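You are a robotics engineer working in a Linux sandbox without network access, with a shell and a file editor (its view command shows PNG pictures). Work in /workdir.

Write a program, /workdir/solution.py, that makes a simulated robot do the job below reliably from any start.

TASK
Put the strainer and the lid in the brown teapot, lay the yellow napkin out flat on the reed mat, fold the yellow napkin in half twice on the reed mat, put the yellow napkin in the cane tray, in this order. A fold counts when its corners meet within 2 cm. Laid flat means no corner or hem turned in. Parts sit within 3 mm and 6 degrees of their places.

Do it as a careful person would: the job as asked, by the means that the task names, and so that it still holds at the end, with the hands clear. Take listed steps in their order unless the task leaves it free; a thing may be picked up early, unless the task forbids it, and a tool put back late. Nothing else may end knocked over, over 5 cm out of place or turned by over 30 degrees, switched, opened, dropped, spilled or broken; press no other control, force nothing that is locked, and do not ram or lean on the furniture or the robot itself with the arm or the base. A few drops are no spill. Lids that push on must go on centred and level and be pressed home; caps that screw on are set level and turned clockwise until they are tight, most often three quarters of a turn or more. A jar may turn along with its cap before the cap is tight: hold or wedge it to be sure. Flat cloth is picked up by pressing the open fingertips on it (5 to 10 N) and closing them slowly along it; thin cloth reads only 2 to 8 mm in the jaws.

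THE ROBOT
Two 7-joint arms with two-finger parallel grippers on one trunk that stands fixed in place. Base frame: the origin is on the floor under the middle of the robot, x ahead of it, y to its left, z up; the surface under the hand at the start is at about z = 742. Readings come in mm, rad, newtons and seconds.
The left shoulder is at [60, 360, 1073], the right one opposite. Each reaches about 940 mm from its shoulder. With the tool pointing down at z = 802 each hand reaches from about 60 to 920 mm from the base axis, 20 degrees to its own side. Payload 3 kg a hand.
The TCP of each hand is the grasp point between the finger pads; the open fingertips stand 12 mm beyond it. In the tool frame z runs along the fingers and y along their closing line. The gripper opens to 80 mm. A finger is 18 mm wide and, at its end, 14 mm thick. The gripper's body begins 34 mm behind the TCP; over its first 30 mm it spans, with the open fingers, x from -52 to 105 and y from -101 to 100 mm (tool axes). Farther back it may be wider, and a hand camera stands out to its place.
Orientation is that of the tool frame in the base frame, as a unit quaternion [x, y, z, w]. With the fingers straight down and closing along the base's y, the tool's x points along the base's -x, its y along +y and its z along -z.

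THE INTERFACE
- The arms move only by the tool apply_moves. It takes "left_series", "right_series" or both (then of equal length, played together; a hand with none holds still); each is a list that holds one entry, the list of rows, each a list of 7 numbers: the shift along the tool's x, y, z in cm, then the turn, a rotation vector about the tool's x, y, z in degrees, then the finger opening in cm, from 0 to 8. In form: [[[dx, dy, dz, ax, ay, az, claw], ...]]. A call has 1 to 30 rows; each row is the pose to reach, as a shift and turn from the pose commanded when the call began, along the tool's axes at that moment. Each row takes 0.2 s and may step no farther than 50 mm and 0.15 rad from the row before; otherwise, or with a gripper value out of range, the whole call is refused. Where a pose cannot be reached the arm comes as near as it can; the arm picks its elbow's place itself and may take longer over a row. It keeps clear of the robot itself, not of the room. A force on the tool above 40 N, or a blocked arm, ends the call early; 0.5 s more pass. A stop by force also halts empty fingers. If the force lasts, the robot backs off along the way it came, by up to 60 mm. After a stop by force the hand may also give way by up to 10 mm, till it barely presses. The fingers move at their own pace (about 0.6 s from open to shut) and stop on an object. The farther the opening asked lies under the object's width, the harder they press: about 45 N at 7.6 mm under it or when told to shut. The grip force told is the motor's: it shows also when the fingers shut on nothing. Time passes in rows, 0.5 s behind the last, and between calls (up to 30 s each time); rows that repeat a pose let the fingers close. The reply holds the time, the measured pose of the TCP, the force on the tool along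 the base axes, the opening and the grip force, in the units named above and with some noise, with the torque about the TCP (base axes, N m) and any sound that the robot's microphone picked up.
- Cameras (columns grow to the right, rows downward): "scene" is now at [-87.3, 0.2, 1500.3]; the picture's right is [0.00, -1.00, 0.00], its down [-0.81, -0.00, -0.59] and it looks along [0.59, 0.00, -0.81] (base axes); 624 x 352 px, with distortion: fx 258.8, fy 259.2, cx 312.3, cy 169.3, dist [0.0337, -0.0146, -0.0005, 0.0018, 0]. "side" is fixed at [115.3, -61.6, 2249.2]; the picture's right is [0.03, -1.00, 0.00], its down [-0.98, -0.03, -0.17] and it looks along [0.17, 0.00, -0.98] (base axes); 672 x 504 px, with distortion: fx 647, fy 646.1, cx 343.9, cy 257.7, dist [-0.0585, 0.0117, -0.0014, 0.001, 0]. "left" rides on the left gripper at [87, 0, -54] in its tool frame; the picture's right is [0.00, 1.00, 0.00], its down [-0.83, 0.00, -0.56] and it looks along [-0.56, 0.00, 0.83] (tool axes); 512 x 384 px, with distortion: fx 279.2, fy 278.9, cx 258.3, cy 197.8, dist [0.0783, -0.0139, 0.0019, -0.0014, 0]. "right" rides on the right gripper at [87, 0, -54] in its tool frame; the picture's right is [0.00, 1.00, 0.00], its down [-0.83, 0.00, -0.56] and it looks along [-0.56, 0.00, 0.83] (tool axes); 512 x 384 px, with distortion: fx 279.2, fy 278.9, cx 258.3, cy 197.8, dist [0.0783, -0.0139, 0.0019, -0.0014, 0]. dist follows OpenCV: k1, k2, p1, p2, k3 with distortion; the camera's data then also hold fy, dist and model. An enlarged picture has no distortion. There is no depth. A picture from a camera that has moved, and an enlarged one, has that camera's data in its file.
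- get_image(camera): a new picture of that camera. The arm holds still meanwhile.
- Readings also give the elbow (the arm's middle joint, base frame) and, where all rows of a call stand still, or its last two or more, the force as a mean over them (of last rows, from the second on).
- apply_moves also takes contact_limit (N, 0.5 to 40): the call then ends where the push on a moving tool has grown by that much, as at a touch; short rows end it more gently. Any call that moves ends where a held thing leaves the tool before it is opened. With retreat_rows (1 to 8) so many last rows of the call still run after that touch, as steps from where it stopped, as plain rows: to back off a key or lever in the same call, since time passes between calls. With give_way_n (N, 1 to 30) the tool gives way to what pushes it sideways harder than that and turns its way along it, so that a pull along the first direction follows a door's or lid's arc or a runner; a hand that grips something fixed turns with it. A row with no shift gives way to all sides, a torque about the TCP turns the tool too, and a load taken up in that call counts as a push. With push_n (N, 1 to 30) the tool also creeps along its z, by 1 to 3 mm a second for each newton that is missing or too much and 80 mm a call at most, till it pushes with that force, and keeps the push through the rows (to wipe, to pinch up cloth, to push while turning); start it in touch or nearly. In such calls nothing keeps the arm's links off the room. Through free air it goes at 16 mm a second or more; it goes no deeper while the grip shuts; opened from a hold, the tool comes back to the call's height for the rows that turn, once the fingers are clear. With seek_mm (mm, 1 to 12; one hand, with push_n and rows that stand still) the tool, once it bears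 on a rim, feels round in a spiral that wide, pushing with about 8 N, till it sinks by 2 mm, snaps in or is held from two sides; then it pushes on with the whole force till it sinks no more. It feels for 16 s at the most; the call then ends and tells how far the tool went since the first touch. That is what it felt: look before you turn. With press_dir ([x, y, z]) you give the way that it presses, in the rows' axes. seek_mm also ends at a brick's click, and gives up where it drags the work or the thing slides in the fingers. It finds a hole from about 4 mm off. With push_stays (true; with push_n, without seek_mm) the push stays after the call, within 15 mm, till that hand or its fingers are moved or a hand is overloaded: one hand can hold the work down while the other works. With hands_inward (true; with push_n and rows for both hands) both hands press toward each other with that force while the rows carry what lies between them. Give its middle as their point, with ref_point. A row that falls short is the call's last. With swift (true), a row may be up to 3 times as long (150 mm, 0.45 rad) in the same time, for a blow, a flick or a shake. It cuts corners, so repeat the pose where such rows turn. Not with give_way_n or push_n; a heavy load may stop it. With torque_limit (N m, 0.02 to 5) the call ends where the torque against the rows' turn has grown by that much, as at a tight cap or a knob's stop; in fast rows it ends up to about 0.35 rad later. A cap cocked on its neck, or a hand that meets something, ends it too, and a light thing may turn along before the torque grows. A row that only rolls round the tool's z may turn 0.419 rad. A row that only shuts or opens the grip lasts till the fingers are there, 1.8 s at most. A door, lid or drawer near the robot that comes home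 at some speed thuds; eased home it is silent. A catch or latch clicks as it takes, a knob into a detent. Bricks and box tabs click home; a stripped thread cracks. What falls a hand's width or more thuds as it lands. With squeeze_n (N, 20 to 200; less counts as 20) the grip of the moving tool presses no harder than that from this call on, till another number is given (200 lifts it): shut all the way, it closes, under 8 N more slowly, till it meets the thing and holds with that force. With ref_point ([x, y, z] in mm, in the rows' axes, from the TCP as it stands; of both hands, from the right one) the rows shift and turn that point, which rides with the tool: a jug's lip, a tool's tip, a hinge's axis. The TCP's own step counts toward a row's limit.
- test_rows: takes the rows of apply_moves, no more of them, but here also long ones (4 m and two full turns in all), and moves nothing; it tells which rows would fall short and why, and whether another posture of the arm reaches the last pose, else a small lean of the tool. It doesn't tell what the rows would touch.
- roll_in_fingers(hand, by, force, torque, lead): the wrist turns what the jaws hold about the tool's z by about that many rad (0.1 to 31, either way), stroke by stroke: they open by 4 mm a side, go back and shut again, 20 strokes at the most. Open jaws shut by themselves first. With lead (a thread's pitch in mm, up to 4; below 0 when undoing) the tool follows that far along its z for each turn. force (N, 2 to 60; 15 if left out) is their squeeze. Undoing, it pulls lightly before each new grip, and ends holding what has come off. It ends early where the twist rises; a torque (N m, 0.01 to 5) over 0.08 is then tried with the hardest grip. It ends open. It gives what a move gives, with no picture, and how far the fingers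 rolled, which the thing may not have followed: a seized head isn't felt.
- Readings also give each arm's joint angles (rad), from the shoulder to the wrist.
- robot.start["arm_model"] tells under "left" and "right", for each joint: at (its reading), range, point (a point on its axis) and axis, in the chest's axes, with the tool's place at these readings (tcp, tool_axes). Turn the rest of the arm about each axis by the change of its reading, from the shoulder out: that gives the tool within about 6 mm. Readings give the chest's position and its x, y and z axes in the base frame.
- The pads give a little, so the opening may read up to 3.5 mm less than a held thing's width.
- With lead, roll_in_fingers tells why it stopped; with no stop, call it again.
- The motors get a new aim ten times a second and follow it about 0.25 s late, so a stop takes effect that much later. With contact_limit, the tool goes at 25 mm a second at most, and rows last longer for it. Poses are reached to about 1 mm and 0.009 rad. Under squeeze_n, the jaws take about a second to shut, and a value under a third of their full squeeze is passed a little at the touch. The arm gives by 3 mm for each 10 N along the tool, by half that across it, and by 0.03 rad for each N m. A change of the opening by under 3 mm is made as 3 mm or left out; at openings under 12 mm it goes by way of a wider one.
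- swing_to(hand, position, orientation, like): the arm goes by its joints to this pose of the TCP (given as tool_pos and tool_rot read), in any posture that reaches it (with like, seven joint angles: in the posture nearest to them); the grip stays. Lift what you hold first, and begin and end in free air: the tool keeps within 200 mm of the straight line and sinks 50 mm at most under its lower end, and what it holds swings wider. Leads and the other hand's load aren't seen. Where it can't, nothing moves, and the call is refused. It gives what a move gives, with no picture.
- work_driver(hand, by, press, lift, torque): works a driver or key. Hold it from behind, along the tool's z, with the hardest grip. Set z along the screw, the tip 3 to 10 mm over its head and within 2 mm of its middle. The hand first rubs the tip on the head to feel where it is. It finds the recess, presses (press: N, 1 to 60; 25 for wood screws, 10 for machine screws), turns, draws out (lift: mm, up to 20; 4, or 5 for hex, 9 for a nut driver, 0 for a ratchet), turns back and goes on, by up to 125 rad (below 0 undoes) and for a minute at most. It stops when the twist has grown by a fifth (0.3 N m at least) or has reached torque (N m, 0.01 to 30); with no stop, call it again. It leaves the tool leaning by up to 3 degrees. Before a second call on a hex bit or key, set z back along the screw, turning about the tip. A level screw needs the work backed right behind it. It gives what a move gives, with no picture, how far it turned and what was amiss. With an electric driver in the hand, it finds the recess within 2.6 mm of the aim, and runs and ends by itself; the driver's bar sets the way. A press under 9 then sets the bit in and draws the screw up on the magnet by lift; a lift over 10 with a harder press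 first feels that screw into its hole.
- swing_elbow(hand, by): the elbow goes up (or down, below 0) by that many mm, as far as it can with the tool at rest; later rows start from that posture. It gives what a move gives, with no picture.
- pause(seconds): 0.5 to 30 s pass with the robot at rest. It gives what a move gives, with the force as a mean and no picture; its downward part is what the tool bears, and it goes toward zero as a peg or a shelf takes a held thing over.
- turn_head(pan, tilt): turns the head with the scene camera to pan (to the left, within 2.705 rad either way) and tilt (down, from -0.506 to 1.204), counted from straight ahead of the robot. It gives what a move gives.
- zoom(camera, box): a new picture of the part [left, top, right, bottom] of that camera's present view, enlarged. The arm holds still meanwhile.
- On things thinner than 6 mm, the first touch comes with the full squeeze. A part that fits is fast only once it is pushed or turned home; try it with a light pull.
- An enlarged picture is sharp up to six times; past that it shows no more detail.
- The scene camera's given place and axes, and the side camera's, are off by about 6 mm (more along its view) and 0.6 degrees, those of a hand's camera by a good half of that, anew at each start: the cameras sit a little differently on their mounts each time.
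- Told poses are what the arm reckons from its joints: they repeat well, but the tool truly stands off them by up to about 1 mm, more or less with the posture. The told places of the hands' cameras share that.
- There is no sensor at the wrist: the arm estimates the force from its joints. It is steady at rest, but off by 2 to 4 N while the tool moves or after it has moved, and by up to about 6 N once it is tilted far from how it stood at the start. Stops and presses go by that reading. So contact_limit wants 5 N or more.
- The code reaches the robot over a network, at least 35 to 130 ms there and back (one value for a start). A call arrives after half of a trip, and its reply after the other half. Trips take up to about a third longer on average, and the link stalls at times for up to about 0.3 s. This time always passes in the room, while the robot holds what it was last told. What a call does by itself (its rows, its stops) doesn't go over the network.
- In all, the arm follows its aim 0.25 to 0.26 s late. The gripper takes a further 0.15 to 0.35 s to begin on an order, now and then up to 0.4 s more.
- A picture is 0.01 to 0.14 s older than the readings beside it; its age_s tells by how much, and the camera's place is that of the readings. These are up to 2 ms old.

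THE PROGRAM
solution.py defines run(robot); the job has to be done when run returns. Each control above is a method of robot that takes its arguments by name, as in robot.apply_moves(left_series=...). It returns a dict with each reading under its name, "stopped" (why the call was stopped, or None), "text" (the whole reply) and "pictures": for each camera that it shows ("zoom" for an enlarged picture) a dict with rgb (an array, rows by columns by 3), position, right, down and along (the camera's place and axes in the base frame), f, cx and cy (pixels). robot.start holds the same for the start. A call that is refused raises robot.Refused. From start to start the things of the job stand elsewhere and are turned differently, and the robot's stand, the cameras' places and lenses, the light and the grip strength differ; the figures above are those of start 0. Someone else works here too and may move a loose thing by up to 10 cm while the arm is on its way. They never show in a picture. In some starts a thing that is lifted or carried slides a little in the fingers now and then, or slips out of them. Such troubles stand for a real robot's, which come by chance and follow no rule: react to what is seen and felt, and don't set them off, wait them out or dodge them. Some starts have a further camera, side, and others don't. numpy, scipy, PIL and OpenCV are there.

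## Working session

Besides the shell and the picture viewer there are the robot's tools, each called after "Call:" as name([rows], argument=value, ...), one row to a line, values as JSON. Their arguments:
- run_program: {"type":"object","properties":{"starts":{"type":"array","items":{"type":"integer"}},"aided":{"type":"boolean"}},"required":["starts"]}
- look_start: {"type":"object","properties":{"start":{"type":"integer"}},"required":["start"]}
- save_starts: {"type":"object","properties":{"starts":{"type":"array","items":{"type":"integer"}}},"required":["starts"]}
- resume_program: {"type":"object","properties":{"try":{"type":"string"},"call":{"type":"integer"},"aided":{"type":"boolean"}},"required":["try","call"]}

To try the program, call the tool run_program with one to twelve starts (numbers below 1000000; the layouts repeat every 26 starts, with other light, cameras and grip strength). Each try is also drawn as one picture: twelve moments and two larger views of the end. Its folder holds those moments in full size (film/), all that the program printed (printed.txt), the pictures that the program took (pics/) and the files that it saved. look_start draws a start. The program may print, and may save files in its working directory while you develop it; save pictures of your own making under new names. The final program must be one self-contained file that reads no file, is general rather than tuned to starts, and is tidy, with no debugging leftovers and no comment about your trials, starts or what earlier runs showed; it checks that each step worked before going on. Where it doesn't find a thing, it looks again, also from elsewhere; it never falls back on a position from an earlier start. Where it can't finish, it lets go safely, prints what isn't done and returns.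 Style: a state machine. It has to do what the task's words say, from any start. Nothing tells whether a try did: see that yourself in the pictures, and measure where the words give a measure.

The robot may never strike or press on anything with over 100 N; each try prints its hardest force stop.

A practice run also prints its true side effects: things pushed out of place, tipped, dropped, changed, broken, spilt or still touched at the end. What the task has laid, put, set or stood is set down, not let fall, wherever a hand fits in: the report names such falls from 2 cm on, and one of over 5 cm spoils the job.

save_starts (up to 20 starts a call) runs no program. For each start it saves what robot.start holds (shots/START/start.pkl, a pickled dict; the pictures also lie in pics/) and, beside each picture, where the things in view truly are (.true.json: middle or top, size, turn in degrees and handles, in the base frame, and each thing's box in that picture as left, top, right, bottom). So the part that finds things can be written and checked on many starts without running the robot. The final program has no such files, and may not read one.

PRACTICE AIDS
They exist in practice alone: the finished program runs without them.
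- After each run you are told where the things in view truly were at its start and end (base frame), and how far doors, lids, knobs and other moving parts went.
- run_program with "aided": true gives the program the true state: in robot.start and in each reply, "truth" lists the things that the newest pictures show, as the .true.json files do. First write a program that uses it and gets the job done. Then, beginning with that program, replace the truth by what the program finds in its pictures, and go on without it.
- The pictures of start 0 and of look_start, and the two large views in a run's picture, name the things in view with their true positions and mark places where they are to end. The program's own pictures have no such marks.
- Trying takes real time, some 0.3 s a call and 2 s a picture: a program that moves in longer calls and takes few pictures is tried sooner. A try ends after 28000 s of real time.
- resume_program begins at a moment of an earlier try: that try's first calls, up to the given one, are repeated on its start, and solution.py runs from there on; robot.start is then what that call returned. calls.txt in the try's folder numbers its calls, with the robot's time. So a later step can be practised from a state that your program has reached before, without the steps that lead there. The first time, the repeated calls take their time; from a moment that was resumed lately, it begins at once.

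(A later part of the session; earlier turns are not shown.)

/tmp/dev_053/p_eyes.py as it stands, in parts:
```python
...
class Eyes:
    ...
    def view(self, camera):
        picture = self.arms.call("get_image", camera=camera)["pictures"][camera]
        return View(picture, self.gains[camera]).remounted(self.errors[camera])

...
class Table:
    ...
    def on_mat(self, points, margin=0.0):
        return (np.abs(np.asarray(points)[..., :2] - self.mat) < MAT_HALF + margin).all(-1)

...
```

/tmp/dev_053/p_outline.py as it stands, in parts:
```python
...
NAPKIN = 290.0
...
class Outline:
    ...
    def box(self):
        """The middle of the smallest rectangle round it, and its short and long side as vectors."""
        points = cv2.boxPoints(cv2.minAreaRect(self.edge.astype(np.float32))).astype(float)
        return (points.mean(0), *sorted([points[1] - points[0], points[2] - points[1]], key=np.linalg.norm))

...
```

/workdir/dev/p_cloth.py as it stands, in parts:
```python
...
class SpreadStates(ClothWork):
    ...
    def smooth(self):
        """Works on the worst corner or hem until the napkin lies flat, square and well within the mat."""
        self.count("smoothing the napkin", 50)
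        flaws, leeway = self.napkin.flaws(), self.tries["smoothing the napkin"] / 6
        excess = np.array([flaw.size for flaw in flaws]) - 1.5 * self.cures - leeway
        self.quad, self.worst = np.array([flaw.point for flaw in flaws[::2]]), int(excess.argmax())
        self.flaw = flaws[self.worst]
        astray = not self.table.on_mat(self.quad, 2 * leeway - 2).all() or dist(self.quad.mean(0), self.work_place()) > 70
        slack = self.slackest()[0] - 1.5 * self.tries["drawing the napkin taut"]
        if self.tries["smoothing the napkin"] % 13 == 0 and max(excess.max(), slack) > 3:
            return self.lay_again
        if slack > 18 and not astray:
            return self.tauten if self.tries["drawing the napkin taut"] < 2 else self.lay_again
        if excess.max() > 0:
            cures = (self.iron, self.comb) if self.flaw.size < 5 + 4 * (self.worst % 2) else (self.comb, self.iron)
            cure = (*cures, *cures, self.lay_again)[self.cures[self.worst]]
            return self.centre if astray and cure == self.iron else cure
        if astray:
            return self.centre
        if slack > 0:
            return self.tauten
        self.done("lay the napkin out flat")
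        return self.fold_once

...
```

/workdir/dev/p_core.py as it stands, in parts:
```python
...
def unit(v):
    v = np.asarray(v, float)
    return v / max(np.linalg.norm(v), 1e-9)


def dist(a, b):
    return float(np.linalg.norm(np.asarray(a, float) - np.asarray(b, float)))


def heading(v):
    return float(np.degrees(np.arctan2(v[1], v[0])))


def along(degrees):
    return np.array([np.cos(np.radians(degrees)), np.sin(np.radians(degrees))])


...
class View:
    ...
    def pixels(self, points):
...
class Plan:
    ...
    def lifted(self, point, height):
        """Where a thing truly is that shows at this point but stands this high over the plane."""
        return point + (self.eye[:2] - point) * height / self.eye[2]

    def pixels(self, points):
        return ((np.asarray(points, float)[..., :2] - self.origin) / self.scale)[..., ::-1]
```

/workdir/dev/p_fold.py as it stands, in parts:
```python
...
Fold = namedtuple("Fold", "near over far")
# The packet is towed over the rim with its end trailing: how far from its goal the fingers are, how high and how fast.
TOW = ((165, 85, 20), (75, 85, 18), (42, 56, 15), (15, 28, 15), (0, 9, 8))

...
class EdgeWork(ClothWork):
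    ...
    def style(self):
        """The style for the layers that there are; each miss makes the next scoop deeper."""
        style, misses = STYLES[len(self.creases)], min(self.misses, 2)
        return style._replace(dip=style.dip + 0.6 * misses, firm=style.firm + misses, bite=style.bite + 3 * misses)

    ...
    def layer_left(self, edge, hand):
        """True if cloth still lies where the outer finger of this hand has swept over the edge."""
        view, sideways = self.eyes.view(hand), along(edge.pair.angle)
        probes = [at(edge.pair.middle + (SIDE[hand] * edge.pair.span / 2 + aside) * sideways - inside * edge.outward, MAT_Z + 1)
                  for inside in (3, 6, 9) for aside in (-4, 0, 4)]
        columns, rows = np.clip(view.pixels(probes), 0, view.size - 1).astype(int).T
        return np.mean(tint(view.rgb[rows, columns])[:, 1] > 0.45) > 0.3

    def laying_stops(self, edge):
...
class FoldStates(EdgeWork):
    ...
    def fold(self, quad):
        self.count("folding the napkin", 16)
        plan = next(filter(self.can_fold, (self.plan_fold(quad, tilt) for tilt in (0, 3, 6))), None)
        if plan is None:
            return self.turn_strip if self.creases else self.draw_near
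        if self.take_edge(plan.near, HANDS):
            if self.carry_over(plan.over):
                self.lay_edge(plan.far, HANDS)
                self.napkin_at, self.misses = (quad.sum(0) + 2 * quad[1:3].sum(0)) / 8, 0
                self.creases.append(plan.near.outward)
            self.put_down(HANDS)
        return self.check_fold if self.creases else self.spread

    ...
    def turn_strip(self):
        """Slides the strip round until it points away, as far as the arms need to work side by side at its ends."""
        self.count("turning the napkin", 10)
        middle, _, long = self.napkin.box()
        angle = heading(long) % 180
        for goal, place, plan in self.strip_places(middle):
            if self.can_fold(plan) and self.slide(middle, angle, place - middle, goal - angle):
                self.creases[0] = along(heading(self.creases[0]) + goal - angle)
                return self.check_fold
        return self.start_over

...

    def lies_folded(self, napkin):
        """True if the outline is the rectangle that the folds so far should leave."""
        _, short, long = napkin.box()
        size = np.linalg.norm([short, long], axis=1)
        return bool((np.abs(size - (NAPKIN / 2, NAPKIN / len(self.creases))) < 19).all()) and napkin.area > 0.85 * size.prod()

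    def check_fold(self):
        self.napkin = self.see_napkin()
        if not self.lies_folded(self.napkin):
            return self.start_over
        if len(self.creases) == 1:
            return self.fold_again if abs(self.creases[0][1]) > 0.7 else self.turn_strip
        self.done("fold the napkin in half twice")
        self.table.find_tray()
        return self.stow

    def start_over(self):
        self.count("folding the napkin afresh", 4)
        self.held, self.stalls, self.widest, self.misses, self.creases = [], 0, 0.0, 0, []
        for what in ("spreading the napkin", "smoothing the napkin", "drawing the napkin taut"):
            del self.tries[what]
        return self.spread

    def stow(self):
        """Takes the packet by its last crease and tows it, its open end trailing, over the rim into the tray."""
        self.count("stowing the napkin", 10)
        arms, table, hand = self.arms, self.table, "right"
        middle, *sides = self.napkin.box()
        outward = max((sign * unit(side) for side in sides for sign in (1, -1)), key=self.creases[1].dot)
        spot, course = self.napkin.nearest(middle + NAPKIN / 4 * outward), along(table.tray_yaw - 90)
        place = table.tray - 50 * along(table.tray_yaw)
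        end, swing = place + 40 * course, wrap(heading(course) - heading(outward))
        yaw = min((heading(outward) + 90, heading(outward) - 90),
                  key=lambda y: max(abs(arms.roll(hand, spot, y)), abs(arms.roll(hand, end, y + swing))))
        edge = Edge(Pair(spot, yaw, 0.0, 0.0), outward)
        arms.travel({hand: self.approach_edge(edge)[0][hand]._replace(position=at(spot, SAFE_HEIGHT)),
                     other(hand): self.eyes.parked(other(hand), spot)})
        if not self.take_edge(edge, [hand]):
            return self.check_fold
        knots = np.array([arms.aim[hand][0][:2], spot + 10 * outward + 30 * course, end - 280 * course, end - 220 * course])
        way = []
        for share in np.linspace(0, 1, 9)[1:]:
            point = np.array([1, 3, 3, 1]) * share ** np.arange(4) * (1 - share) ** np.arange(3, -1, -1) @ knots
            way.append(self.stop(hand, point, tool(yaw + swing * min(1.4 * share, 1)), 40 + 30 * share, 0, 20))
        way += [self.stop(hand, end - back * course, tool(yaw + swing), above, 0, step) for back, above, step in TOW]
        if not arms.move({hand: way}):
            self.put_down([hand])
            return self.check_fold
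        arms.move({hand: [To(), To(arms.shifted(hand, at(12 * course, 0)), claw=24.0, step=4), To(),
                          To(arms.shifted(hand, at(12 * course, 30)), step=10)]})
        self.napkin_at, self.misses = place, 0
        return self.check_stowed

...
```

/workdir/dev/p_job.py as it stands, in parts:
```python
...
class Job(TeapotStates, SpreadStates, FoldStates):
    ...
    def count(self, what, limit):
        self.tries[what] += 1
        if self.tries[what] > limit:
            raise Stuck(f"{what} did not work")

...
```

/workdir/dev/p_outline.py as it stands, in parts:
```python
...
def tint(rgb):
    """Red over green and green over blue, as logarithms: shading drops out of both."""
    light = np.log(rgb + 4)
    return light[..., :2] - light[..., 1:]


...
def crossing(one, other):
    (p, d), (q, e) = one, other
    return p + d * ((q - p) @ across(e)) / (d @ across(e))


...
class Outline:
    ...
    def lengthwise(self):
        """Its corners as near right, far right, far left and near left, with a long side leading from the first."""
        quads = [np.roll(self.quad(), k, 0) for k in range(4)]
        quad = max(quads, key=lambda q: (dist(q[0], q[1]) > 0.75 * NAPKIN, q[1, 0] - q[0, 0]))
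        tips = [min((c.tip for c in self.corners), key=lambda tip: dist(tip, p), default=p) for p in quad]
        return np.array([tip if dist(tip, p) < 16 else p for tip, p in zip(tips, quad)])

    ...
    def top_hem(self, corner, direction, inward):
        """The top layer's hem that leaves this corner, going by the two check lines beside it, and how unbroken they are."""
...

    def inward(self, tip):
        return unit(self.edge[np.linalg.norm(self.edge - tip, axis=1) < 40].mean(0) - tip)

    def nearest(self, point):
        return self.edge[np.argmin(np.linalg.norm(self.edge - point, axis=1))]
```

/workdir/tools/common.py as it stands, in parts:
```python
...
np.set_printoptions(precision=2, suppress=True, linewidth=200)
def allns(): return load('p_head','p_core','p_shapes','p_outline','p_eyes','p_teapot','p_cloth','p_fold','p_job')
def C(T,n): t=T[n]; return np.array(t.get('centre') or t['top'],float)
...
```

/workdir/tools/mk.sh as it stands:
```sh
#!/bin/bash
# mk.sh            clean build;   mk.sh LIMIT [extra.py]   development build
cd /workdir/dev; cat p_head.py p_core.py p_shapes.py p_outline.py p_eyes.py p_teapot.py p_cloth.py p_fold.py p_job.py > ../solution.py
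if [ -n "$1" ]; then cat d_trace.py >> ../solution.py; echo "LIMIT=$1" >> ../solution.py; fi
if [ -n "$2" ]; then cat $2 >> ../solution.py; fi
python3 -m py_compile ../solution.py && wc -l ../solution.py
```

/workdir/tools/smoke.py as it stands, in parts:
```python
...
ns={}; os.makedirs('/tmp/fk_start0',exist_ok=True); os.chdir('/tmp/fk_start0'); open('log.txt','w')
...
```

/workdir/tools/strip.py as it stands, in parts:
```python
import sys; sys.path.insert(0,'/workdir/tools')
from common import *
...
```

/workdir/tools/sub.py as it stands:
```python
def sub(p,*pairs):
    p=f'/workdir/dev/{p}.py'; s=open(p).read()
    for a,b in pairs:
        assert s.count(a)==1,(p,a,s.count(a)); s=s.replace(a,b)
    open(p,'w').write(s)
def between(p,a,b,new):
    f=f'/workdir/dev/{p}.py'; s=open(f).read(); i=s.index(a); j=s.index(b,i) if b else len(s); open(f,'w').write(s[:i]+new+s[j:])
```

```bash
cd /workdir; cat > /tmp/e.py <<'EOF'
import sys; sys.path.insert(0,'/workdir/tools')
from sub import *
sub('p_outline',
('''    def inward(self, tip):''','''    def side_toward(self, direction):
        """The side of its box that points most nearly this way, as a vector."""
        return max((sign * side for side in self.box()[1:] for sign in (1, -1)), key=lambda side: unit(side) @ direction)

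    def gap(self, first, second, height):
        """How far apart the corners lie where these two sides begin; the top layer stands this high."""
        corner, first, second = self.box()[0] - (first + second) / 2, unit(first), unit(second)
        hems, plain = zip(self.top_hem(corner, first, second), self.top_hem(corner, second, first))
        tips = [self.edge[np.argmin(self.edge @ way)] for way in (first + 0.4 * second, second + 0.4 * first)]
        tips.append(self.plan.lifted(crossing(*hems), height))
        return max(dist(a, b) for a in tips for b in tips) if min(plain) > 0.045 else np.inf

    def inward(self, tip):'''))
between('p_fold','    def lies_folded(','    def check_fold(','''    def lies_folded(self, napkin):
        """True if the outline is the rectangle that the folds so far should leave, and the corners meet."""
        _, short, long = napkin.box()
        size, sides = np.linalg.norm([short, long], axis=1), [napkin.side_toward(crease) for crease in self.creases]
        if np.abs(size - 8 - (NAPKIN / 2, NAPKIN / len(sides))).max() > 19 or napkin.area < 0.85 * size.prod():
            return False
        if len(sides) == 2:
            return napkin.gap(*sides, 9) < PACKET_GAP
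        quad = napkin.lengthwise()
        return all(napkin.gap(sides[0], sign * long, 4) < STRIP_GAP for sign in (1, -1)) \\
            and max(dist(*quad[[0, 3]]), dist(*quad[1:3])) < NAPKIN / 2 + 10

''')
sub('p_fold',
('''# The packet is towed''','''STRIP_GAP, PACKET_GAP = 17.0, 21.0  # how far apart corners may look; in a picture the tips look a little wider apart
# The packet is towed'''),
('''        middle, *sides = self.napkin.box()
        outward = max((sign * unit(side) for side in sides for sign in (1, -1)), key=self.creases[1].dot)
        spot, course = self.napkin.nearest(middle + NAPKIN / 4 * outward), along(table.tray_yaw - 90)
''','''        outward, course = unit(self.napkin.side_toward(self.creases[1])), along(table.tray_yaw - 90)
        spot = self.napkin.nearest(self.napkin.box()[0] + NAPKIN / 4 * outward)
'''),
('((165, 85, 20), (75, 85, 18),','((165, 88, 20), (75, 87, 18),'),
)
EOF
python3 /tmp/e.py; grep -l "DONE" runs/*/log.txt | tr '\n' ' '; for f in $(grep -l "DONE" runs/05*/log.txt | head -14); do echo "== $f"; grep -A22 "DONE" $f | grep "STATE\|pinch\|STUCK\|STOP\|END\|NAPKIN" | cut -c1-130 | head -9; done
```

```text
runs/020_start46/log.txt runs/028_start53/log.txt runs/028_start59/log.txt runs/028_start61/log.txt runs/028_start75/log.txt runs/053_start106/log.txt runs/053_start109/log.txt runs/053_start112/log.txt runs/053_start116/log.txt runs/053_start117/log.txt runs/053_start120/log.txt runs/053_start124/log.txt == runs/053_start106/log.txt
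[258 543s 1467] STATE start_over
[258 543s 1467] STATE spread
[260 544s 1470] NAPKIN after stow area 26 box [152.1 158.9] flaws  open 0.26 near 16 all 26 [[716, -397, 747], [713, -391, 748], [
[260 544s 1470] STATE choose_hanging
[260 544s 1470] STATE drag
[266 559s 1519]    pinch True [(array([ 602.4, -429.5]), 53, 0, 0)] [2.2]
[270 568s 1556] STATE spread
[272 573s 1564] NAPKIN after drag area 44 box [147.6 288.7] flaws  open 0.43 near 117 all 281 [[611, -105, 743], [613, 84, 743], [
[272 573s 1564] STATE choose_hanging
== runs/053_start109/log.txt
[245 487s 1538] STATE start_over
[245 487s 1538] STATE spread
[247 489s 1541] NAPKIN after stow area 26 box [151.4 154.6] flaws  open 0.26 near 13 all 15 [[373, -197, 750], [385, -194, 751], [
[247 489s 1541] STATE choose_hanging
[247 489s 1541] STATE drag
[253 500s 1570]    pinch True [(array([ 393.5, -212.7]), 228, 0, 0)] [2.3]
[257 509s 1611] STATE spread
[259 516s 1620] NAPKIN after drag area 26 box [156.5 160.5] flaws  open 0.26 near 43 all 63 [[550, 384, 741], [561, 378, 742], [50
[259 516s 1620] STATE choose_hanging
== runs/053_start112/log.txt
[222 452s 1350] STATE start_over
[222 452s 1350] STATE spread
[224 453s 1353] NAPKIN after stow area 27 box [151.8 154.2] flaws  open 0.26 near 13 all 15 [[614, -490, 756], [606, -502, 752], [
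[224 453s 1353] STATE choose_hanging
[224 453s 1353] STATE drag
[230 465s 1391]    pinch True [(array([ 490.1, -615.3]), 132, 0, 0)] [2.3]
[234 478s 1463] STATE spread
[236 481s 1470] NAPKIN after drag area 29 box [150.4 219.8] flaws  open 0.29 near 36 all 131 [[544, -78, 744], [579, -80, 750], [4
[236 481s 1470] STATE choose_hanging
== runs/053_start116/log.txt
[277 566s 1730] STATE start_over
[277 566s 1730] STATE spread
[279 568s 1733] NAPKIN after stow area 26 box [149.3 155.2] flaws  open 0.25 near 9 all 15 [[442, -184, 759], [451, -181, 758], [4
[279 568s 1733] STATE choose_hanging
[279 568s 1733] STATE drag
[285 579s 1769]    pinch True [(array([ 462.7, -205.4]), 34, 0, 0)] [2.9]
[289 588s 1820] STATE spread
[291 591s 1826] NAPKIN after drag area 25 box [151.2 154.4] flaws  open 0.25 near 95 all 112 [[553, 381, 741], [566, 366, 741], [4
[291 591s 1826] STATE choose_hanging
== runs/053_start117/log.txt
[232 445s 1223] STATE start_over
[232 445s 1223] STATE spread
[234 446s 1226] NAPKIN after stow area 26 box [151.1 153. ] flaws  open 0.26 near 14 all 18 [[678, -550, 746], [673, -543, 748], [
[234 446s 1226] STATE choose_hanging
[234 446s 1226] STATE drag
[240 457s 1266]    pinch True [(array([ 554.4, -558. ]), 38, 0, 0)] [8.1]
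[244 465s 1305] STATE spread
[246 468s 1309] NAPKIN after drag area 40 box [149.1 252.8] flaws  open 0.4 near 41 all 250 [[577, -245, 743], [605, -215, 748], [
[246 468s 1309] STATE choose_hanging
== runs/053_start120/log.txt
[233 458s 1346] STATE start_over
[233 458s 1346] STATE spread
[235 460s 1349] NAPKIN after stow area 26 box [148.2 156.7] flaws  open 0.25 near 10 all 12 [[471, -341, 746], [461, -341, 749], [
[235 460s 1349] STATE choose_hanging
[235 460s 1349] STATE drag
[241 472s 1392]    pinch True [(array([ 345.8, -458. ]), 128, 0, 0)] [2.6]
[245 485s 1465] STATE spread
[247 490s 1471] NAPKIN after drag area 27 box [154.2 174.7] flaws  open 0.26 near 38 all 51 [[468, 59, 744], [505, 62, 751], [518,
[247 490s 1471] STATE choose_hanging
== runs/053_start124/log.txt
[205 409s 1142] STATE start_over
[205 409s 1142] STATE spread
[207 411s 1144] NAPKIN after stow area 26 box [155.6 157.6] flaws  open 0.26 near 14 all 32 [[476, -465, 747], [452, -459, 754], [
[207 411s 1144] STATE choose_hanging
[207 411s 1144] STATE drag
[213 420s 1180]    pinch True [(array([ 343.5, -473.1]), 53, 0, 0)] [2.7]
[217 430s 1229] STATE spread
[219 432s 1237] NAPKIN after drag area 28 box [161.2 175.4] flaws  open 0.27 near 71 all 90 [[600, 34, 743], [588, 59, 750], [565,
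[219 432s 1237] STATE choose_hanging
```

```bash
cd /workdir; for f in $(grep -l "DONE" runs/053*/log.txt); do echo "== $f"; sed -n '/DONE/,$p' $f | grep "STUCK\|STOP\|END\|NAPKIN\|CRASH" | sed 's/flaws.*open/open/; s/\[\[.*//' | cut -c1-110 | awk '{printf "%s; ", $0} END {print ""}' | sed 's/NAPKIN after//g; s/\[[0-9]* \([0-9]*s\) [0-9]*\]/\1/g; s/box \[[^]]*\]//g; s/near [0-9]* all [0-9]*//g'; done; cat tools/seq.py; python3 tools/seq.py 067 | cut -c1-400
```

```text
== runs/053_start106/log.txt
544s  stow area 26  open 0.26  ; 573s  drag area 44  open 0.43  ; 597s  lay area 48  open 0.47  ; 619s  lay area 57  open 0.54  ; 652s END 2 open 0.76  ; 
== runs/053_start109/log.txt
489s  stow area 26  open 0.26  ; 516s  drag area 26  open 0.26  ; 526s    STOP stopped in row 3 (right hand): the force on the tool passed its limit at 40 N (the rea; 547s  lay area 17  open 0.17  ; 568s  drag area 39  open 0.39  ; 599s  drag area 57  open 0.54  ; 626s END 2 open 0.74  ; 
== runs/053_start112/log.txt
453s  stow area 27  open 0.26  ; 481s  drag area 29  open 0.29  ; 510s  drag area 49  open 0.48  ; 537s  lay area 94  open 0.9  ; 550s  tauten area 97  open 0.92  ; 566s  iron2 area 97  open 0.92  ; 580s  tauten area 98  open 0.93  ; 601s  comb2 area 99  open 0.94  ; 638s END 3 open 0.48  ; 
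== runs/053_start116/log.txt
568s  stow area 26  open 0.25  ; 591s  drag area 25  open 0.25  ; 619s  drag area 27  open 0.27  ; 641s END 2 open 0.28  ; 
== runs/053_start117/log.txt
446s  stow area 26  open 0.26  ; 468s  drag area 40  open 0.4  ; 491s  lay area 43  open 0.41  ; 518s  lay area 44  open 0.43  ; 541s  lay area 45  open 0.44  ; 564s  lay area 50  open 0.49  ; 588s  lay area 49  open 0.47  ; 610s  drag area 43  open 0.42  ; 632s END 2 open 0.87  ; 
== runs/053_start120/log.txt
460s  stow area 26  open 0.25  ; 490s  drag area 27  open 0.26  ; 516s  drag area 40  open 0.39  ; 539s  lay area 43  open 0.42  ; 571s  lay area 42  open 0.4  ; 592s  lay area 48  open 0.47  ; 612s  lay area 52  open 0.51  ; 639s END 2 open 0.33  ; 
== runs/053_start124/log.txt
411s  stow area 26  open 0.26  ; 432s  drag area 28  open 0.27  ; 460s  drag area 26  open 0.27  ; 487s  drag area 67  open 0.65  ; 517s  lay area 74  open 0.71  ; 540s  lay area 93  open 0.89  ; 555s  turn_round area 94  open 0.89  ; 589s  comb7 area 96  open 0.92  ; 596s    STOP stopped in row 1 (right hand): the force on the tool passed its limit at 40 N (the rea; 611s  turn_round area 91  open 0.89  ; 624s  centre area 98  open 0.93  ; 627s END 2 open 0.93  ; 
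import sys,glob,re
for f in sorted(glob.glob(f'/workdir/runs/{sys.argv[1]}*/log.txt')):
    out=[]
    for l in open(f):
        m=re.search(r'\[(\d+) (\d+)s.*NAPKIN after (\S*) area (\d+).*flaws (\[.*?\])? open (\S+) near (\d+) all (\d+)',l)
        if m:
            d=m[3]; x=f"{d}:{m[6][1:] if m[6][0]=='0' else m[6]}"
            if m[5]: x+='/'+str(int(max(map(float,m[5][1:-1].split()))))
            if d[:4] in('fold','stow'): x+=f"({m[7] if d=='fold_once' else m[8]})@{m[2]}"
            if not out or out[-1].split('@')[0]!=x.split('@')[0]: out.append(x)
        elif 'STUCK' in l or 'CRASH' in l: out.append(l.strip()[:70])
        elif 'pinch False' in l: out.append('MISS')
        elif 'slide False' in l: out.append('noslide')
        elif 'part_slipped' in l: out.append('slip')
        elif ' DONE ' in l: out.append('DONE')
        elif 'STOP' in l and 'as much as' not in l and 'held thing' not in l: out.append('STOP')
        elif ' END ' in l: out.append('END'+l.split('END')[1][:2]+' t='+l.split()[1])
    print(f.split('/')[-2][4:],' '.join(out)); print()
start153 :.22 drag:.31 lay:.65 lay:.94/13 comb0:.96/0 iron3:.94/6 comb4:.96/6 iron4:.97/1 tauten:.98/2 fold_once:.5(16)@317 turn_strip:.51 fold_again:.27(20)@369 stow:.25(17)@402 END 5 t=405s

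start154 :.22 drag:.28 lay:.64 lay:.93/21 comb6:.96/12 comb4:.99/3 comb4:.98/4 iron4:.92/1 tauten:.97/-6 fold_once:.49(11)@312 turn_strip:.49 fold_again:.28(170)@371 stow:.26(167)@404 END 5 t=407s

start155 :.25 drag:.37 STOP lay:.72 lay:.97/1 STOP iron3:.95/-2 tauten:.97/-3 fold_once:.48(14)@281 turn_strip:.49 fold_again:.27(18)@335 stow:.23(25)@368 END 5 t=371s

start156 slip slip :.21 drag:.28 drag:.52 lay:.57 lay:.86/22 comb2:.93/13 iron2:.92/7 comb2:.94/8 iron2:.9/9 iron4:.93/9 lay:.94/6 comb0:.95/6 iron0:.95/5 comb0:.96/6 iron1:.95/6 tauten:.96/5 tauten:.96/4 fold_once:.49(31)@494 turn_strip:.51 fold_again:.26(32)@555 stow:.25(33)@593 END 5 t=597s

start157 :.27 MISS drag:.31 drag:.42 lay:.74 lay:.94/22 comb6:.98/0 fold_once:.5(12)@289 turn_strip:.5 fold_again:.26(14)@345 stow:.26(23)@385 END 5 t=388s

start158 slip [36 51s 80] STUCK the strainer was not found standing on the table END 0 t=54s

start159 slip :.23 drag:.4 lay:.38 lay:.95/5 iron3:.95/-4 tauten:.99/-7 fold_once:.51(24)@268 turn_strip:.51 fold_again:.28(139)@322 stow:.26(32)@355 END 5 t=358s

start160 :.27 drag:.42 lay:.45 lay:.68 lay:.84/4 tauten:.93/4 iron0:.93/3 iron1:.93/3 turn_round:.91/4 comb7:.93/4 iron7:.94/2 fold_once:.93/5(279)@333 iron6:.94/4 iron6:.94/3 tauten:.94/4 fold_once:.5(11)@413 turn_strip:.51 fold_again:.27(22)@470 stow:.25(18)@503 END 5 t=506s

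start161 :.21 drag:.27 MISS lay:.26 lay:.44 lay:.56 lay:.87/19 comb2:.94/19 comb6:.95/5 comb4:.96/4 iron4:.97/0 tauten:.99/-2 fold_once:.51(15)@403 turn_strip:.51 fold_again:.27(16)@457 stow:.26(23)@497 END 5 t=505s

start162 slip :.25 drag:.37 lay:.41 lay:.49 lay:.8/20 lay:.94/5 comb2:.94/4 iron5:.93/2 iron4:.94/1 tauten:.98/1 fold_once:.49(7)@384 turn_strip:.5 fold_again:.27(21)@441 stow:.25(35)@473 END 5 t=476s

start163 :.22 drag:.44 lay:.37 lay:.39 lay:.45 lay:.52 lay:.91/47 comb4:.97/3 comb4:.96/3 tauten:.98/3 fold_once:.49(13)@376 turn_strip:.5 fold_again:.27(17)@434 stow:.25(21)@467 END 5 t=470s

start164 :.21 drag:.34 lay:.48 lay:.94/-1 tauten:.97/-5 fold_once:.48(14)@241 turn_strip:.49 fold_again:.27(16)@303 stow:.26(15)@336 END 5 t=338s
```

```bash
cd /workdir; cat > /tmp/e.py <<'EOF'
import sys; sys.path.insert(0,'/workdir/tools')
from sub import *
sub('p_cloth',
('''        self.count("smoothing the napkin", 50)
        flaws, leeway = self.napkin.flaws(), self.tries["smoothing the napkin"] / 6
        excess = np.array([flaw.size for flaw in flaws]) - 1.5 * self.cures - leeway
''','''        self.count("smoothing the napkin", 80)
        flaws, tries = self.napkin.flaws(), self.tries["smoothing the napkin"]
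        leeway = np.minimum(1.5 * self.cures + tries / 6, 1.5 + tries / 25 + np.arange(8) % 2)
        excess = np.array([flaw.size for flaw in flaws]) - leeway
'''),
('self.table.on_mat(self.quad, 2 * leeway - 2)','self.table.on_mat(self.quad, min(tries / 3 - 2, 6))'),
('if self.tries["smoothing the napkin"] % 13 == 0 and','if tries % 13 == 0 and'))
sub('p_fold',
('''                  for inside in (3, 6, 9) for aside in (-4, 0, 4)]
        columns, rows = np.clip(view.pixels(probes), 0, view.size - 1).astype(int).T
        return np.mean(tint(view.rgb[rows, columns])[:, 1] > 0.45) > 0.3
''','''                  for inside in np.linspace(3, self.style.bite - 23, 3) for aside in (-4, 0, 4)]
        columns, rows = np.clip(view.pixels(probes), 0, view.size - 1).astype(int).T
        return np.sum(tint(view.rgb[rows, columns])[:, 1] > 0.45) > 2
'''),
('self.count("folding the napkin afresh", 4)','self.count("folding the napkin afresh", 6)'),
('self.count("folding the napkin", 16)','self.count("folding the napkin", 30)'),
('self.count("turning the napkin", 10)','self.count("turning the napkin", 16)'),
('''        self.napkin_at, self.misses = place, 0
''','''        self.napkin_at, self.misses, self.creases = place, 0, [along(heading(crease) + swing) for crease in self.creases]
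'''))
EOF
python3 /tmp/e.py; cat dev/p_teapot.py; cat runs/067_start158/log.txt | cut -c1-260
```

```text
# ---------------------------------------------------------------- the strainer and the lid

class TeapotStates:
    """The left hand fetches a part to the mat, the right hand seats it in the teapot."""

    LOW_CARRY = 16.0

    def find_part(self):
        self.count("finding the " + self.part.name, 10)
        for place in self.table.places(self.spot):
            view = self.eyes.view(self.eyes.go_over(at(place, MAT_Z)))
            self.spot = find_round(view, self.part.look, place, 330, self.table.floor, self.table.pot)
            if self.spot is not None:
                self.note_clutter(view, place)
                return self.pick_part
        raise Stuck(f"the {self.part.name} was not found standing on the table")

    def note_clutter(self, view, place):
        """Notes what a carried part has to keep clear of, as (point, room, height)."""
        napkin = self.table.napkin_in(view, place, 380, 2.0)
        lid = find_round(view, LID.look, place, 330, self.table.floor, self.table.pot) if self.part is STRAINER else None
        if napkin.found:
            self.napkin_at = napkin.middle
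            self.clutter["napkin"] = [(point, 45.0, 65.0) for point in napkin.edge[::15]]
        if lid is not None:
            self.clutter["lid"] = [(lid[:2], 85.0, LID.height)]

    def lift_over(self, points):
        """How high a part has to be carried along these points."""
        heights = [height for things in self.clutter.values() for point, room, height in things
                   if np.linalg.norm(points - point, axis=1).min() < room]
        return self.LOW_CARRY + max(heights + [TRAY_RIM_Z - TABLE_Z] * int(self.table.in_tray(points, 35).any()), default=0.0)

    def grasp_point(self, spot, rotation):
        return spot + (self.part.grip - 6) * UP - 6 * rotation[:, 2] + 6 * rotation[2, 0] * rotation[:, 0]

    def choose_hand(self):
        """The right hand, held as the teapot needs it, if it reaches the part so; else the left."""
        rotation = self.arms.leaned("right", at(self.table.pot, 840), tool(90))
        if self.arms.spare("right", self.grasp_point(self.spot, rotation), rotation) > 0:
            return "right", rotation
        bearing = self.arms.bearing("left", self.spot)
        options = [tool(bearing)] + [tool(bearing - 180, -tilt) for tilt in range(4, 49, 2)]
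        return "left", next((r for r in options if self.arms.spare("left", self.grasp_point(self.spot, r), r) > -6), options[-1])

    def pick_part(self):
        self.count("gripping the " + self.part.name, 14)
        arms, part = self.arms, self.part
        self.hand, rotation = hand, _ = self.choose_hand()
        hover, back = self.grasp_point(self.spot, rotation) - 75 * rotation[:, 2], -rotation[:, 2]
        above = at(hover, max(hover[2], SAFE_HEIGHT))
        arms.travel({hand: To(above, arms.leaned(hand, above, rotation), part.claw),
                     other(hand): self.eyes.parked(other(hand), self.spot)})
        arms.move({hand: [To(hover, rotation)]}, rest=1)
        seen = self.see_part(hand, 75)
        if seen is None:
            return self.find_part
        moved, self.spot = dist(seen, self.spot), seen
        if moved > 25:
            return self.pick_part
        grasp = self.grasp_point(seen, rotation)
        grasp += at(unit(back[:2]), 0) * np.clip(-arms.spare(hand, grasp, rotation) - 18, 0, 14)
        arms.move({hand: [To(grasp + 30 * back, step=25)]})
        arrived = arms.move({hand: [To(grasp, step=5)]}, contact_limit=7)
        still = self.see_part(hand, 45, least=0.26)
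        if arrived and still is not None and dist(still, seen) < 8:
            offset = seen - arms.pose(hand)[0]
            self.foot = offset - rotation[:, 1] * (offset @ rotation[:, 1])
            arms.move({hand: [To(claw=0.0), To()]}, squeeze_n=25)
            if self.holds_part():
                return self.seat_part if hand == "right" else self.set_part_on_mat
        self.let_part_go()
        return self.pick_part

    def on_pot(self, spot):
        return dist(spot[:2], self.table.pot) < 30

    def see_part(self, hand, half, **options):
        view = self.eyes.close_up(hand, self.spot + self.part.look.height * UP, half)
        if self.on_pot(self.spot):
            return self.lid_on_pot(view)
        return find_round(view, self.part.look, self.spot, half, self.table.floor, self.table.pot, **options)

    def lid_on_pot(self, view):
        """The foot of the lid on the teapot, by its knob or else by its rim."""
        found = (find_round(view, look, self.table.pot, 25, lambda _: LID.seat, least=least) for look, least in ((KNOB, 0.6), (SEATED_LID, 0.35)))
        return next((foot for foot in found if foot is not None), None)

    def holds_part(self):
        return abs(self.arms.opening(self.hand) - self.part.width) < 3

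    def let_part_go(self):
        position, rotation = self.arms.aim[self.hand]
        self.arms.move({self.hand: [To(claw=self.part.claw), To(), To(position - 70 * rotation[:, 2], step=25)]}, squeeze_n=200)

    def carry(self, *feet, step=28.0, **options):
        """Takes the part's foot through these points. True if it is still in the fingers."""
        self.arms.move({self.hand: [To(foot - self.foot, step=step) for foot in feet]}, **options)
        self.spot = self.arms.pose(self.hand)[0] + self.foot
        return self.holds_part()

    def part_slipped(self):
        self.arms.move({self.hand: [To(self.arms.shifted(self.hand, 50 * UP), step=25)]}, squeeze_n=200)
        return self.check_seat if dist(self.spot[:2], self.table.pot) < 90 else self.find_part

    def set_part_on_mat(self):
        """Puts the part down where both hands reach it."""
        def way(goal):
            return np.linspace(start[:2], goal, 25)

        start = self.spot
        goals = [self.table.mat + (x, y) for x in range(-150, 151, 30) for y in range(-60, 151, 30)]
        goal = min(goals, key=lambda g: dist(g, (590, -20)) + 3 * self.lift_over(way(g)) + 30 * self.lift_over(g[None]))
        height = TABLE_Z + self.lift_over(way(goal))
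        if not (self.carry(at(start[:2] + 5 * unit(goal - start[:2]), height), step=12)
                and self.carry(at(goal, height), at(goal, MAT_Z + 13))
                and self.carry(at(goal, MAT_Z - 5), step=4, contact_limit=5)):
            return self.part_slipped
        self.let_part_go()
        self.spot = at(goal, MAT_Z)
        return self.pick_part

    def seat_part(self):
        """Carries the part low to the teapot, looks at its mouth, and lowers the part until it bears."""
        part, table = self.part, self.table
        start, over = self.spot, (825.0 if part is STRAINER else STRAINER.seat + STRAINER.height) + 20
        gate = table.pot + unit(start[:2] - table.pot) * min(210, dist(start[:2], table.pot))
        low = max(TABLE_Z + self.lift_over(np.linspace(start[:2], gate, 25)), start[2] + self.LOW_CARRY)
        if not (self.carry(at(start, low), step=12) and self.carry(at(gate, low), at(gate, over))):
            return self.part_slipped
        for _ in range(2):
            if not self.carry(at(table.pot + (0, 50), over), rest=1):
                return self.part_slipped
            pot = table.pot_in(self.eyes.close_up("right", at(table.pot, over - 22), 60), table.pot, 60)
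            if pot is None:
                break
            table.pot = pot
            if not self.carry(at(pot, over - 2), step=20):
                return self.part_slipped
            self.arms.settle("right")
            aim = self.arms.aim["right"][0] + self.foot
            if not self.carry(at(aim, part.seat - 6), step=5, contact_limit=6):
                return self.part_slipped
            if -4 < self.spot[2] - part.seat < (20 if part is STRAINER else 4.5):
                self.let_part_go()
                return self.check_seat
            if not self.carry(at(aim, over), step=12):
                return self.part_slipped
        return self.put_part_back if self.carry(at(table.pot + (0, 210), over)) else self.part_slipped

    def put_part_back(self):
        following = self.set_part_on_mat()
        self.table.find_tray()
        return following

    def check_seat(self):
        table = self.table
        view = self.eyes.close_up(self.eyes.go_over(at(table.pot, 840), "right", 90, 170), at(table.pot, 840), 70)
        ring = find_round(view, STRAINER.look, table.pot, 70, lambda _: STRAINER.seat)
        if self.part is STRAINER and ring is not None:
            table.pot, self.part = ring[:2], LID
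            self.spot = None
            self.clutter.pop("lid", None)
            self.done("put the strainer in the teapot")
            return self.find_part
        lid = self.lid_on_pot(view) if self.part is LID and ring is None else None
        if lid is None:
            return self.find_part
        if dist(lid[:2], table.pot) > 2.6:
            self.spot = lid
            return self.pick_part
        self.done("put the lid on the teapot")
        return self.spread
[0 0s 0] STATE survey
[9 14s 21]    mat [ 716.  -120.1] [715.0, -120.0, 742.0] [ 1.1  0.5 -4.3 -0.2 -0.1  0.2] [ 1.9  3.  -2.6 -0.  -0.3 -0.4]
[11 18s 27]    pot [ 820.4 -472.4] [('rainer', [825.0, 313.0, 768.0], 0), ('ot lid', [873.0, 181.0, 756.0], 0), ('teapot', [820.0, -470.0, 785.0], 0)]
[11 18s 27]    tray [ 701.  -470.1] 0 [697.0, -470.0, 751.0]
[11 18s 27] STATE find_part
[13 22s 33] STATE pick_part
[16 26s 38]    see [824.9 313.5 740. ] [('rainer', [825.0, 313.0, 768.0], 0)]
[18 28s 42]    moved {'contact_limit': 7} L[825.  313.8 792.1] F[ 0.9 -0.4  1.3] o79.9
[19 28s 44]    see [825.6 313.6 740.2] [('rainer', [825.0, 313.0, 768.0], 0)]
[20 30s 45] STATE set_part_on_mat
[21 32s 48]    STOP stopped in row 7 (left hand): the held thing left the tool; the commanded pose is now the  [38.3, 79.9]
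[21 32s 48]    move False {'left': (0.0, 0.0)}
[21 32s 48] STATE part_slipped ('rainer', [830.0, 264.0, 770.0], 79) ('ot lid', [873.0, 181.0, 756.0], 0) ('teapot', [820.0, -470.0, 785.0], 0)
[22 33s 50] STATE find_part
[36 51s 80] STUCK the strainer was not found standing on the table
[37 54s 84] END 0 open 0.23 near 177 all 204 [[555, 237, 741], [596, 149, 741], [758, 221, 741], [583, 259, 760]]
```

```bash
cd /workdir; for f in $(grep -l "part_slipped" runs/0[2-7]*/log.txt); do echo "$(echo $f | cut -d/ -f2) $(grep -B4 -A0 'STATE part_slipped' $f | grep 'STATE\|STOP' | sed 's/stopped in//; s/the held thing left the tool; the commanded pose is now the//; s/(.teapot.*//; s/STATE//' | tr '\n' ' ' | cut -c1-520) $(grep STUCK $f | cut -c1-70)"; done; echo; grep -l "STATE set_part_on_mat\|STATE seat_part" runs/0[2-7]*/log.txt | wc -l
```

```text
020_start32 [31 47s 84]  seat_part [34 52s 96]    STOP  row 4 (right hand):  [79.9, 0.0] [34 52s 96]  part_slipped ('rainer', [656.0, -414.0, 780.0], 165) ('ot lid', [745.0, 355.0, 756.0], 0)   [49 76s 134] STUCK the strainer was not found standing on the table
020_start38 [71 107s 190]  seat_part [73 109s 195]    STOP  row 5 (right hand):  [79.8, 0.0] [73 109s 195]  part_slipped ('rainer', [670.0, -272.0, 808.0], 0) ('ot lid', [609.0, -38.0, 758.0], 0)  [83 124s 219]  seat_part [85 128s 225]    STOP  row 6 (right hand):  [79.8, 0.0] [85 128s 225]  part_slipped ('rainer', [670.0, -272.0, 808.0], 0) ('ot lid', [617.0, -70.0, 758.0], 0)   
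028_start63 [20 30s 40]  set_part_on_mat [21 31s 42]    STOP  row 2 (left hand):   [50.0, 79.9] [21 31s 42]  part_slipped ('rainer', [727.0, 140.0, 768.0], 0) ('ot lid', [897.0, 165.0, 756.0], 0)   
028_start67 [61 100s 135]  seat_part [62 102s 137]    STOP  row 2 (right hand):  [80.0, 9.9] [62 102s 137]  part_slipped ('rainer', [719.0, -322.0, 808.0], 0) ('ot lid', [584.0, -29.0, 758.0], 0)   
028_start77 [31 55s 75]  seat_part [33 58s 78]    STOP  row 5 (right hand):  [79.6, 35.5] [33 58s 78]  part_slipped ('rainer', [631.0, -180.0, 770.0], 0) ('ot lid', [895.0, 57.0, 756.0], 0)  [43 73s 93]  seat_part [45 76s 97]    STOP  row 6 (right hand):  [79.6, 0.0] [45 76s 97]  part_slipped ('rainer', [656.0, -245.0, 773.0], 7) ('ot lid', [895.0, 57.0, 756.0], 0)   
034_start90 [31 49s 83]  seat_part [33 52s 87]    STOP  row 6 (right hand):  [79.8, 25.5] [33 52s 87]  part_slipped ('rainer', [626.0, -37.0, 770.0], 0) ('ot lid', [635.0, 519.0, 756.0], 0)  [62 96s 146]  set_part_on_mat [64 98s 149]    STOP  row 4 (left hand):   [0.0, 80.0] [64 98s 149]  part_slipped ('rainer', [670.0, -272.0, 808.0], 0) ('ot lid', [631.0, 447.0, 756.0], 0)   
034_start94 [20 30s 37]  set_part_on_mat [21 32s 39]    STOP  row 2 (left hand):   [48.5, 79.9] [21 32s 39]  part_slipped ('rainer', [658.0, 170.0, 770.0], 5) ('ot lid', [601.0, 382.0, 756.0], 0)   [36 53s 69] STUCK the strainer was not found standing on the table
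053_start104 [61 90s 181]  seat_part [63 91s 186]    STOP  row 1 (right hand):  [79.8, 0.0] [63 91s 186]  part_slipped ('rainer', [571.0, -373.0, 808.0], 0) ('ot lid', [589.0, -27.0, 758.0], 0)   [224 461s 1373] STUCK the napkin lies where no hand can take it
053_start117 [31 54s 88]  seat_part [33 57s 96]    STOP  row 9 (right hand):  [79.5, 0.0] [33 57s 96]  part_slipped ('rainer', [638.0, -247.0, 770.0], 0) ('ot lid', [871.0, 86.0, 756.0], 0)  [83 132s 249]  seat_part [84 133s 252]    STOP  row 2 (right hand):  [79.9, 0.0] [84 133s 252]  part_slipped ('rainer', [770.0, -623.0, 808.0], 0) ('ot lid', [569.0, -120.0, 758.0], 0)   
054_start131 [62 92s 143]  set_part_on_mat [64 95s 152]    STOP  row 10 (left hand):  [6.2, 80.1] [64 95s 152]  part_slipped ('rainer', [570.0, -372.0, 808.0], 0) ('ot lid', [633.0, 206.0, 758.0], 5)   
054_start137 [26 34s 52]  set_part_on_mat [28 36s 54]    STOP  row 1 (left hand):   [0.0, 79.9] [28 36s 54]  part_slipped ('rainer', [738.0, 259.0, 768.0], 0) ('ot lid', [681.0, 424.0, 756.0], 0)   
054_start141 [31 48s 66]  seat_part [33 51s 71]    STOP  row 5 (right hand):  [80.0, 33.9] [33 51s 71]  part_slipped ('rainer', [604.0, -72.0, 770.0], 0) ('ot lid', [897.0, 165.0, 756.0], 0)   
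054_start149 [31 48s 67]  seat_part [32 49s 69]    STOP  row 2 (right hand):  [80.0, 49.6] [32 49s 69]  part_slipped ('rainer', [584.0, -10.0, 770.0], 0) ('ot lid', [660.0, 365.0, 756.0], 0)  [42 64s 90]  seat_part [44 67s 96]    STOP  row 9 (right hand):  [80.0, 25.3] [44 67s 96]  part_slipped ('rainer', [578.0, -142.0, 770.0], 0) ('ot lid', [660.0, 365.0, 756.0], 0)   
054_start152 [52 78s 125]  set_part_on_mat [54 81s 130]    STOP  row 5 (left hand):   [11.2, 79.9] [54 81s 130]  part_slipped ('rainer', [619.0, -374.0, 808.0], 0) ('ot lid', [620.0, 330.0, 756.0], 0)   
067_start156 [60 84s 137]  set_part_on_mat [62 87s 141]    STOP  row 4 (left hand):   [3.6, 79.9] [62 87s 141]  part_slipped ('rainer', [569.0, -373.0, 808.0], 0) ('ot lid', [672.0, 260.0, 756.0], 0)  [83 117s 186]  seat_part [85 120s 192]    STOP  row 9 (right hand):  [79.7, 0.0] [85 120s 192]  part_slipped ('rainer', [569.0, -373.0, 808.0], 0) ('ot lid', [574.0, -169.0, 758.0], 0)   
067_start158 [20 30s 45]  set_part_on_mat [21 32s 48]    STOP  row 7 (left hand):   [38.3, 79.9] [21 32s 48]  part_slipped ('rainer', [830.0, 264.0, 770.0], 79) ('ot lid', [873.0, 181.0, 756.0], 0)   [36 51s 80] STUCK the strainer was not found standing on the table
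067_start159 [31 48s 70]  seat_part [33 50s 76]    STOP  row 8 (right hand):  [80.0, 48.8] [33 50s 76]  part_slipped ('rainer', [623.0, -145.0, 770.0], 0) ('ot lid', [713.0, 301.0, 756.0], 0)   
067_start162 [31 46s 67]  seat_part [32 47s 69]    STOP  row 2 (right hand):  [80.1, 48.2] [32 47s 69]  part_slipped ('rainer', [589.0, -30.0, 770.0], 0) ('ot lid', [745.0, 355.0, 756.0], 0)   

72
```

```bash
cd /workdir; cat tools/smoke.py; grep -h "side effects" -r runs/067_start158/*.txt | head -3; ls runs/067_start158
```

```text
# runs each cloth state once against a fake robot on saved looks, to catch crashes
import sys; sys.path.insert(0,'/workdir/tools')
from common import *
import os,time,traceback
from fake import Fake
ns={}; os.makedirs('/tmp/fk_start0',exist_ok=True); os.chdir('/tmp/fk_start0'); open('log.txt','w')
exec(compile(open('/workdir/solution.py').read(),'solution.py','exec'),ns); Plan,Outline=ns['Plan'],ns['Outline']
for f in sum((sorted(glob.glob(f'/workdir/runs/{a}*napkin.pkl')) for a in sys.argv[2:]),[]):
    d=ld(ns,f); st=int(re.findall(r'start(\d+)',f)[0])%26; j=ns['Job'](ns['Spy'](Fake(st,[f]))); ns['JOB'][0]=j; t=j.table
    t.mat,t.tray,t.pot,t.tray_yaw=d['mat'],d['tray'],d['pot'],d['tray_yaw']; t.find_tray=lambda:None
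    j.napkin=o=t.napkin_in(d['v'],d['c'],280); j.see_napkin=lambda:o; j.napkin_at=o.middle; j.crease_side=np.array([1.,0]); j.quad=o.lengthwise(); j.folds=1; out=[]
    for n in sys.argv[1].split(','):
        try: r=getattr(j,n)(); out.append(f'{n}>{r and r.__name__}')
        except ns['Stuck'] as e: out.append(f'{n}:{e}')
    print(f[14:],d['truth']['yellow napkin']['lies_open'],*out)
calls.txt
film
film.png
log.txt
memo0011_find_part.pkl
memo0022_find_part.pkl
pics
printed.txt
solution.py
v0001_survey_scene.pkl
v0003_survey_right.pkl
v0005_survey_right.pkl
v0007_survey_left.pkl
v0009_survey_left.pkl
v0011_survey_right.pkl
v0013_find_part_left.pkl
v0016_pick_part_left.pkl
v0019_pick_part_left.pkl
v0024_find_part_left.pkl
v0026_find_part_left.pkl
v0028_find_part_right.pkl
v0030_find_part_right.pkl
v0032_find_part_left.pkl
v0034_find_part_left.pkl
v0036_find_part_right.pkl
```

```bash
cd /workdir; python3 - <<'EOF'
s=open('tools/smoke.py').read()
s=s.replace("j.crease_side=np.array([1.,0]); j.quad=o.lengthwise(); j.folds=1; out=[]","""j.quad=o.lengthwise(); out=[]; ns['TRUTH'].update(d['truth']); Cn=np.array(d['truth']['yellow napkin']['own_corners'])[:,:2]; m,s_,l_=o.box(); U=ns['unit']
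    cr=[] if o.area>6e4 else [U(x)*np.sign(x@(m-np.median(Cn,0))) for x in ([s_] if o.area>3.3e4 else sorted([s_,l_],key=lambda x:abs(U(x)[0])))]""")
s=s.replace("        try: r=getattr","        j.creases=list(cr)\n        try: r=getattr")
open('tools/smoke.py','w').write(s)
EOF
tools/mk.sh 900; python3 tools/smoke.py check_fold '067_*/v*check_fold_' | cut -c1-150; python3 tools/smoke.py check_stowed '067_*/v*check_stowed_' | cut -c1-150;  python3 tools/smoke.py fold_once,smooth '067_start153/v0141' ; python3 tools/smoke.py fold_again,turn_strip '067_start153/v0165' '067_start157/v01[2-6]*check_fold_'; python3 tools/smoke.py stow '067_start153/v0185'; tail -30 /tmp/fk_start0/log.txt | cut -c1-200
```

```text
1755 ../solution.py
067_start153/v0158_check_fold_napkin.pkl 0.5 check_fold>turn_strip
067_start153/v0165_check_fold_napkin.pkl 0.51 check_fold>fold_again
067_start153/v0185_check_fold_napkin.pkl 0.27 check_fold>stow
067_start154/v0164_check_fold_napkin.pkl 0.49 check_fold>turn_strip
067_start154/v0171_check_fold_napkin.pkl 0.49 check_fold>fold_again
067_start154/v0193_check_fold_napkin.pkl 0.28 check_fold>start_over
067_start155/v0147_check_fold_napkin.pkl 0.48 check_fold>turn_strip
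067_start155/v0154_check_fold_napkin.pkl 0.49 check_fold>fold_again
067_start155/v0175_check_fold_napkin.pkl 0.27 check_fold>stow
067_start156/v0256_check_fold_napkin.pkl 0.49 check_fold>start_over
067_start156/v0264_check_fold_napkin.pkl 0.51 check_fold>start_over
067_start156/v0286_check_fold_napkin.pkl 0.26 check_fold>stow
067_start157/v0151_check_fold_napkin.pkl 0.5 check_fold>turn_strip
067_start157/v0158_check_fold_napkin.pkl 0.5 check_fold>fold_again
067_start157/v0178_check_fold_napkin.pkl 0.26 check_fold>stow
067_start159/v0149_check_fold_napkin.pkl 0.51 check_fold>start_over
067_start159/v0157_check_fold_napkin.pkl 0.51 check_fold>start_over
067_start159/v0178_check_fold_napkin.pkl 0.28 check_fold>start_over
067_start160/v0201_check_fold_napkin.pkl 0.5 check_fold>turn_strip
067_start160/v0208_check_fold_napkin.pkl 0.51 check_fold>fold_again
067_start160/v0228_check_fold_napkin.pkl 0.27 check_fold>stow
067_start161/v0198_check_fold_napkin.pkl 0.51 check_fold>turn_strip
067_start161/v0205_check_fold_napkin.pkl 0.51 check_fold>fold_again
067_start161/v0226_check_fold_napkin.pkl 0.27 check_fold>stow
067_start162/v0207_check_fold_napkin.pkl 0.49 check_fold>turn_strip
067_start162/v0214_check_fold_napkin.pkl 0.5 check_fold>fold_again
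067_start162/v0234_check_fold_napkin.pkl 0.27 check_fold>stow
067_start163/v0182_check_fold_napkin.pkl 0.49 check_fold>turn_strip
067_start163/v0189_check_fold_napkin.pkl 0.5 check_fold>fold_again
067_start163/v0209_check_fold_napkin.pkl 0.27 check_fold>stow
067_start164/v0138_check_fold_napkin.pkl 0.48 check_fold>turn_strip
067_start164/v0148_check_fold_napkin.pkl 0.49 check_fold>fold_again
067_start164/v0170_check_fold_napkin.pkl 0.27 check_fold>stow
067_start153/v0197_check_stowed_napkin.pkl 0.25 check_stowed>None
067_start154/v0205_check_stowed_napkin.pkl 0.26 check_stowed>start_over
067_start155/v0187_check_stowed_napkin.pkl 0.23 check_stowed>None
067_start156/v0299_check_stowed_napkin.pkl 0.25 check_stowed>None
067_start157/v0191_check_stowed_napkin.pkl 0.26 check_stowed>None
067_start159/v0190_check_stowed_napkin.pkl 0.26 check_stowed>start_over
067_start160/v0240_check_stowed_napkin.pkl 0.25 check_stowed>None
067_start161/v0239_check_stowed_napkin.pkl 0.26 check_stowed>None
067_start162/v0246_check_stowed_napkin.pkl 0.25 check_stowed>start_over
067_start163/v0221_check_stowed_napkin.pkl 0.25 check_stowed>None
067_start164/v0182_check_stowed_napkin.pkl 0.26 check_stowed>None
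067_start153/v0141_spread_napkin.pkl 0.98 fold_once>check_fold smooth>iron
067_start153/v0165_check_fold_napkin.pkl 0.51 fold_again>check_fold turn_strip>check_fold
067_start157/v0151_check_fold_napkin.pkl 0.5 fold_again>turn_strip turn_strip>check_fold
067_start157/v0158_check_fold_napkin.pkl 0.5 fold_again>check_fold turn_strip>check_fold
067_start153/v0185_check_fold_napkin.pkl 0.27 stow>check_stowed
[4 13s 0]    lift True [(2.0, 0.0)] 
[4 13s 0]    STAGE scooped {"C": [[441.0, 194.0, 741.0], [501.0, 117.0, 741.0], [632.0, 175.0, 741.0], [493.0, 278.0, 756.0]], "L": [600.0, 440.0, 960.0], "R": [659.7863045291607, -106.27253389243793,
[7 24s 0]    STAGE stowed {"C": [[441.0, 194.0, 741.0], [501.0, 117.0, 741.0], [632.0, 175.0, 741.0], [493.0, 278.0, 756.0]], "L": [600.0, 440.0, 960.0], "R": [500.0644385813744, -571.4414708547855, 7
```

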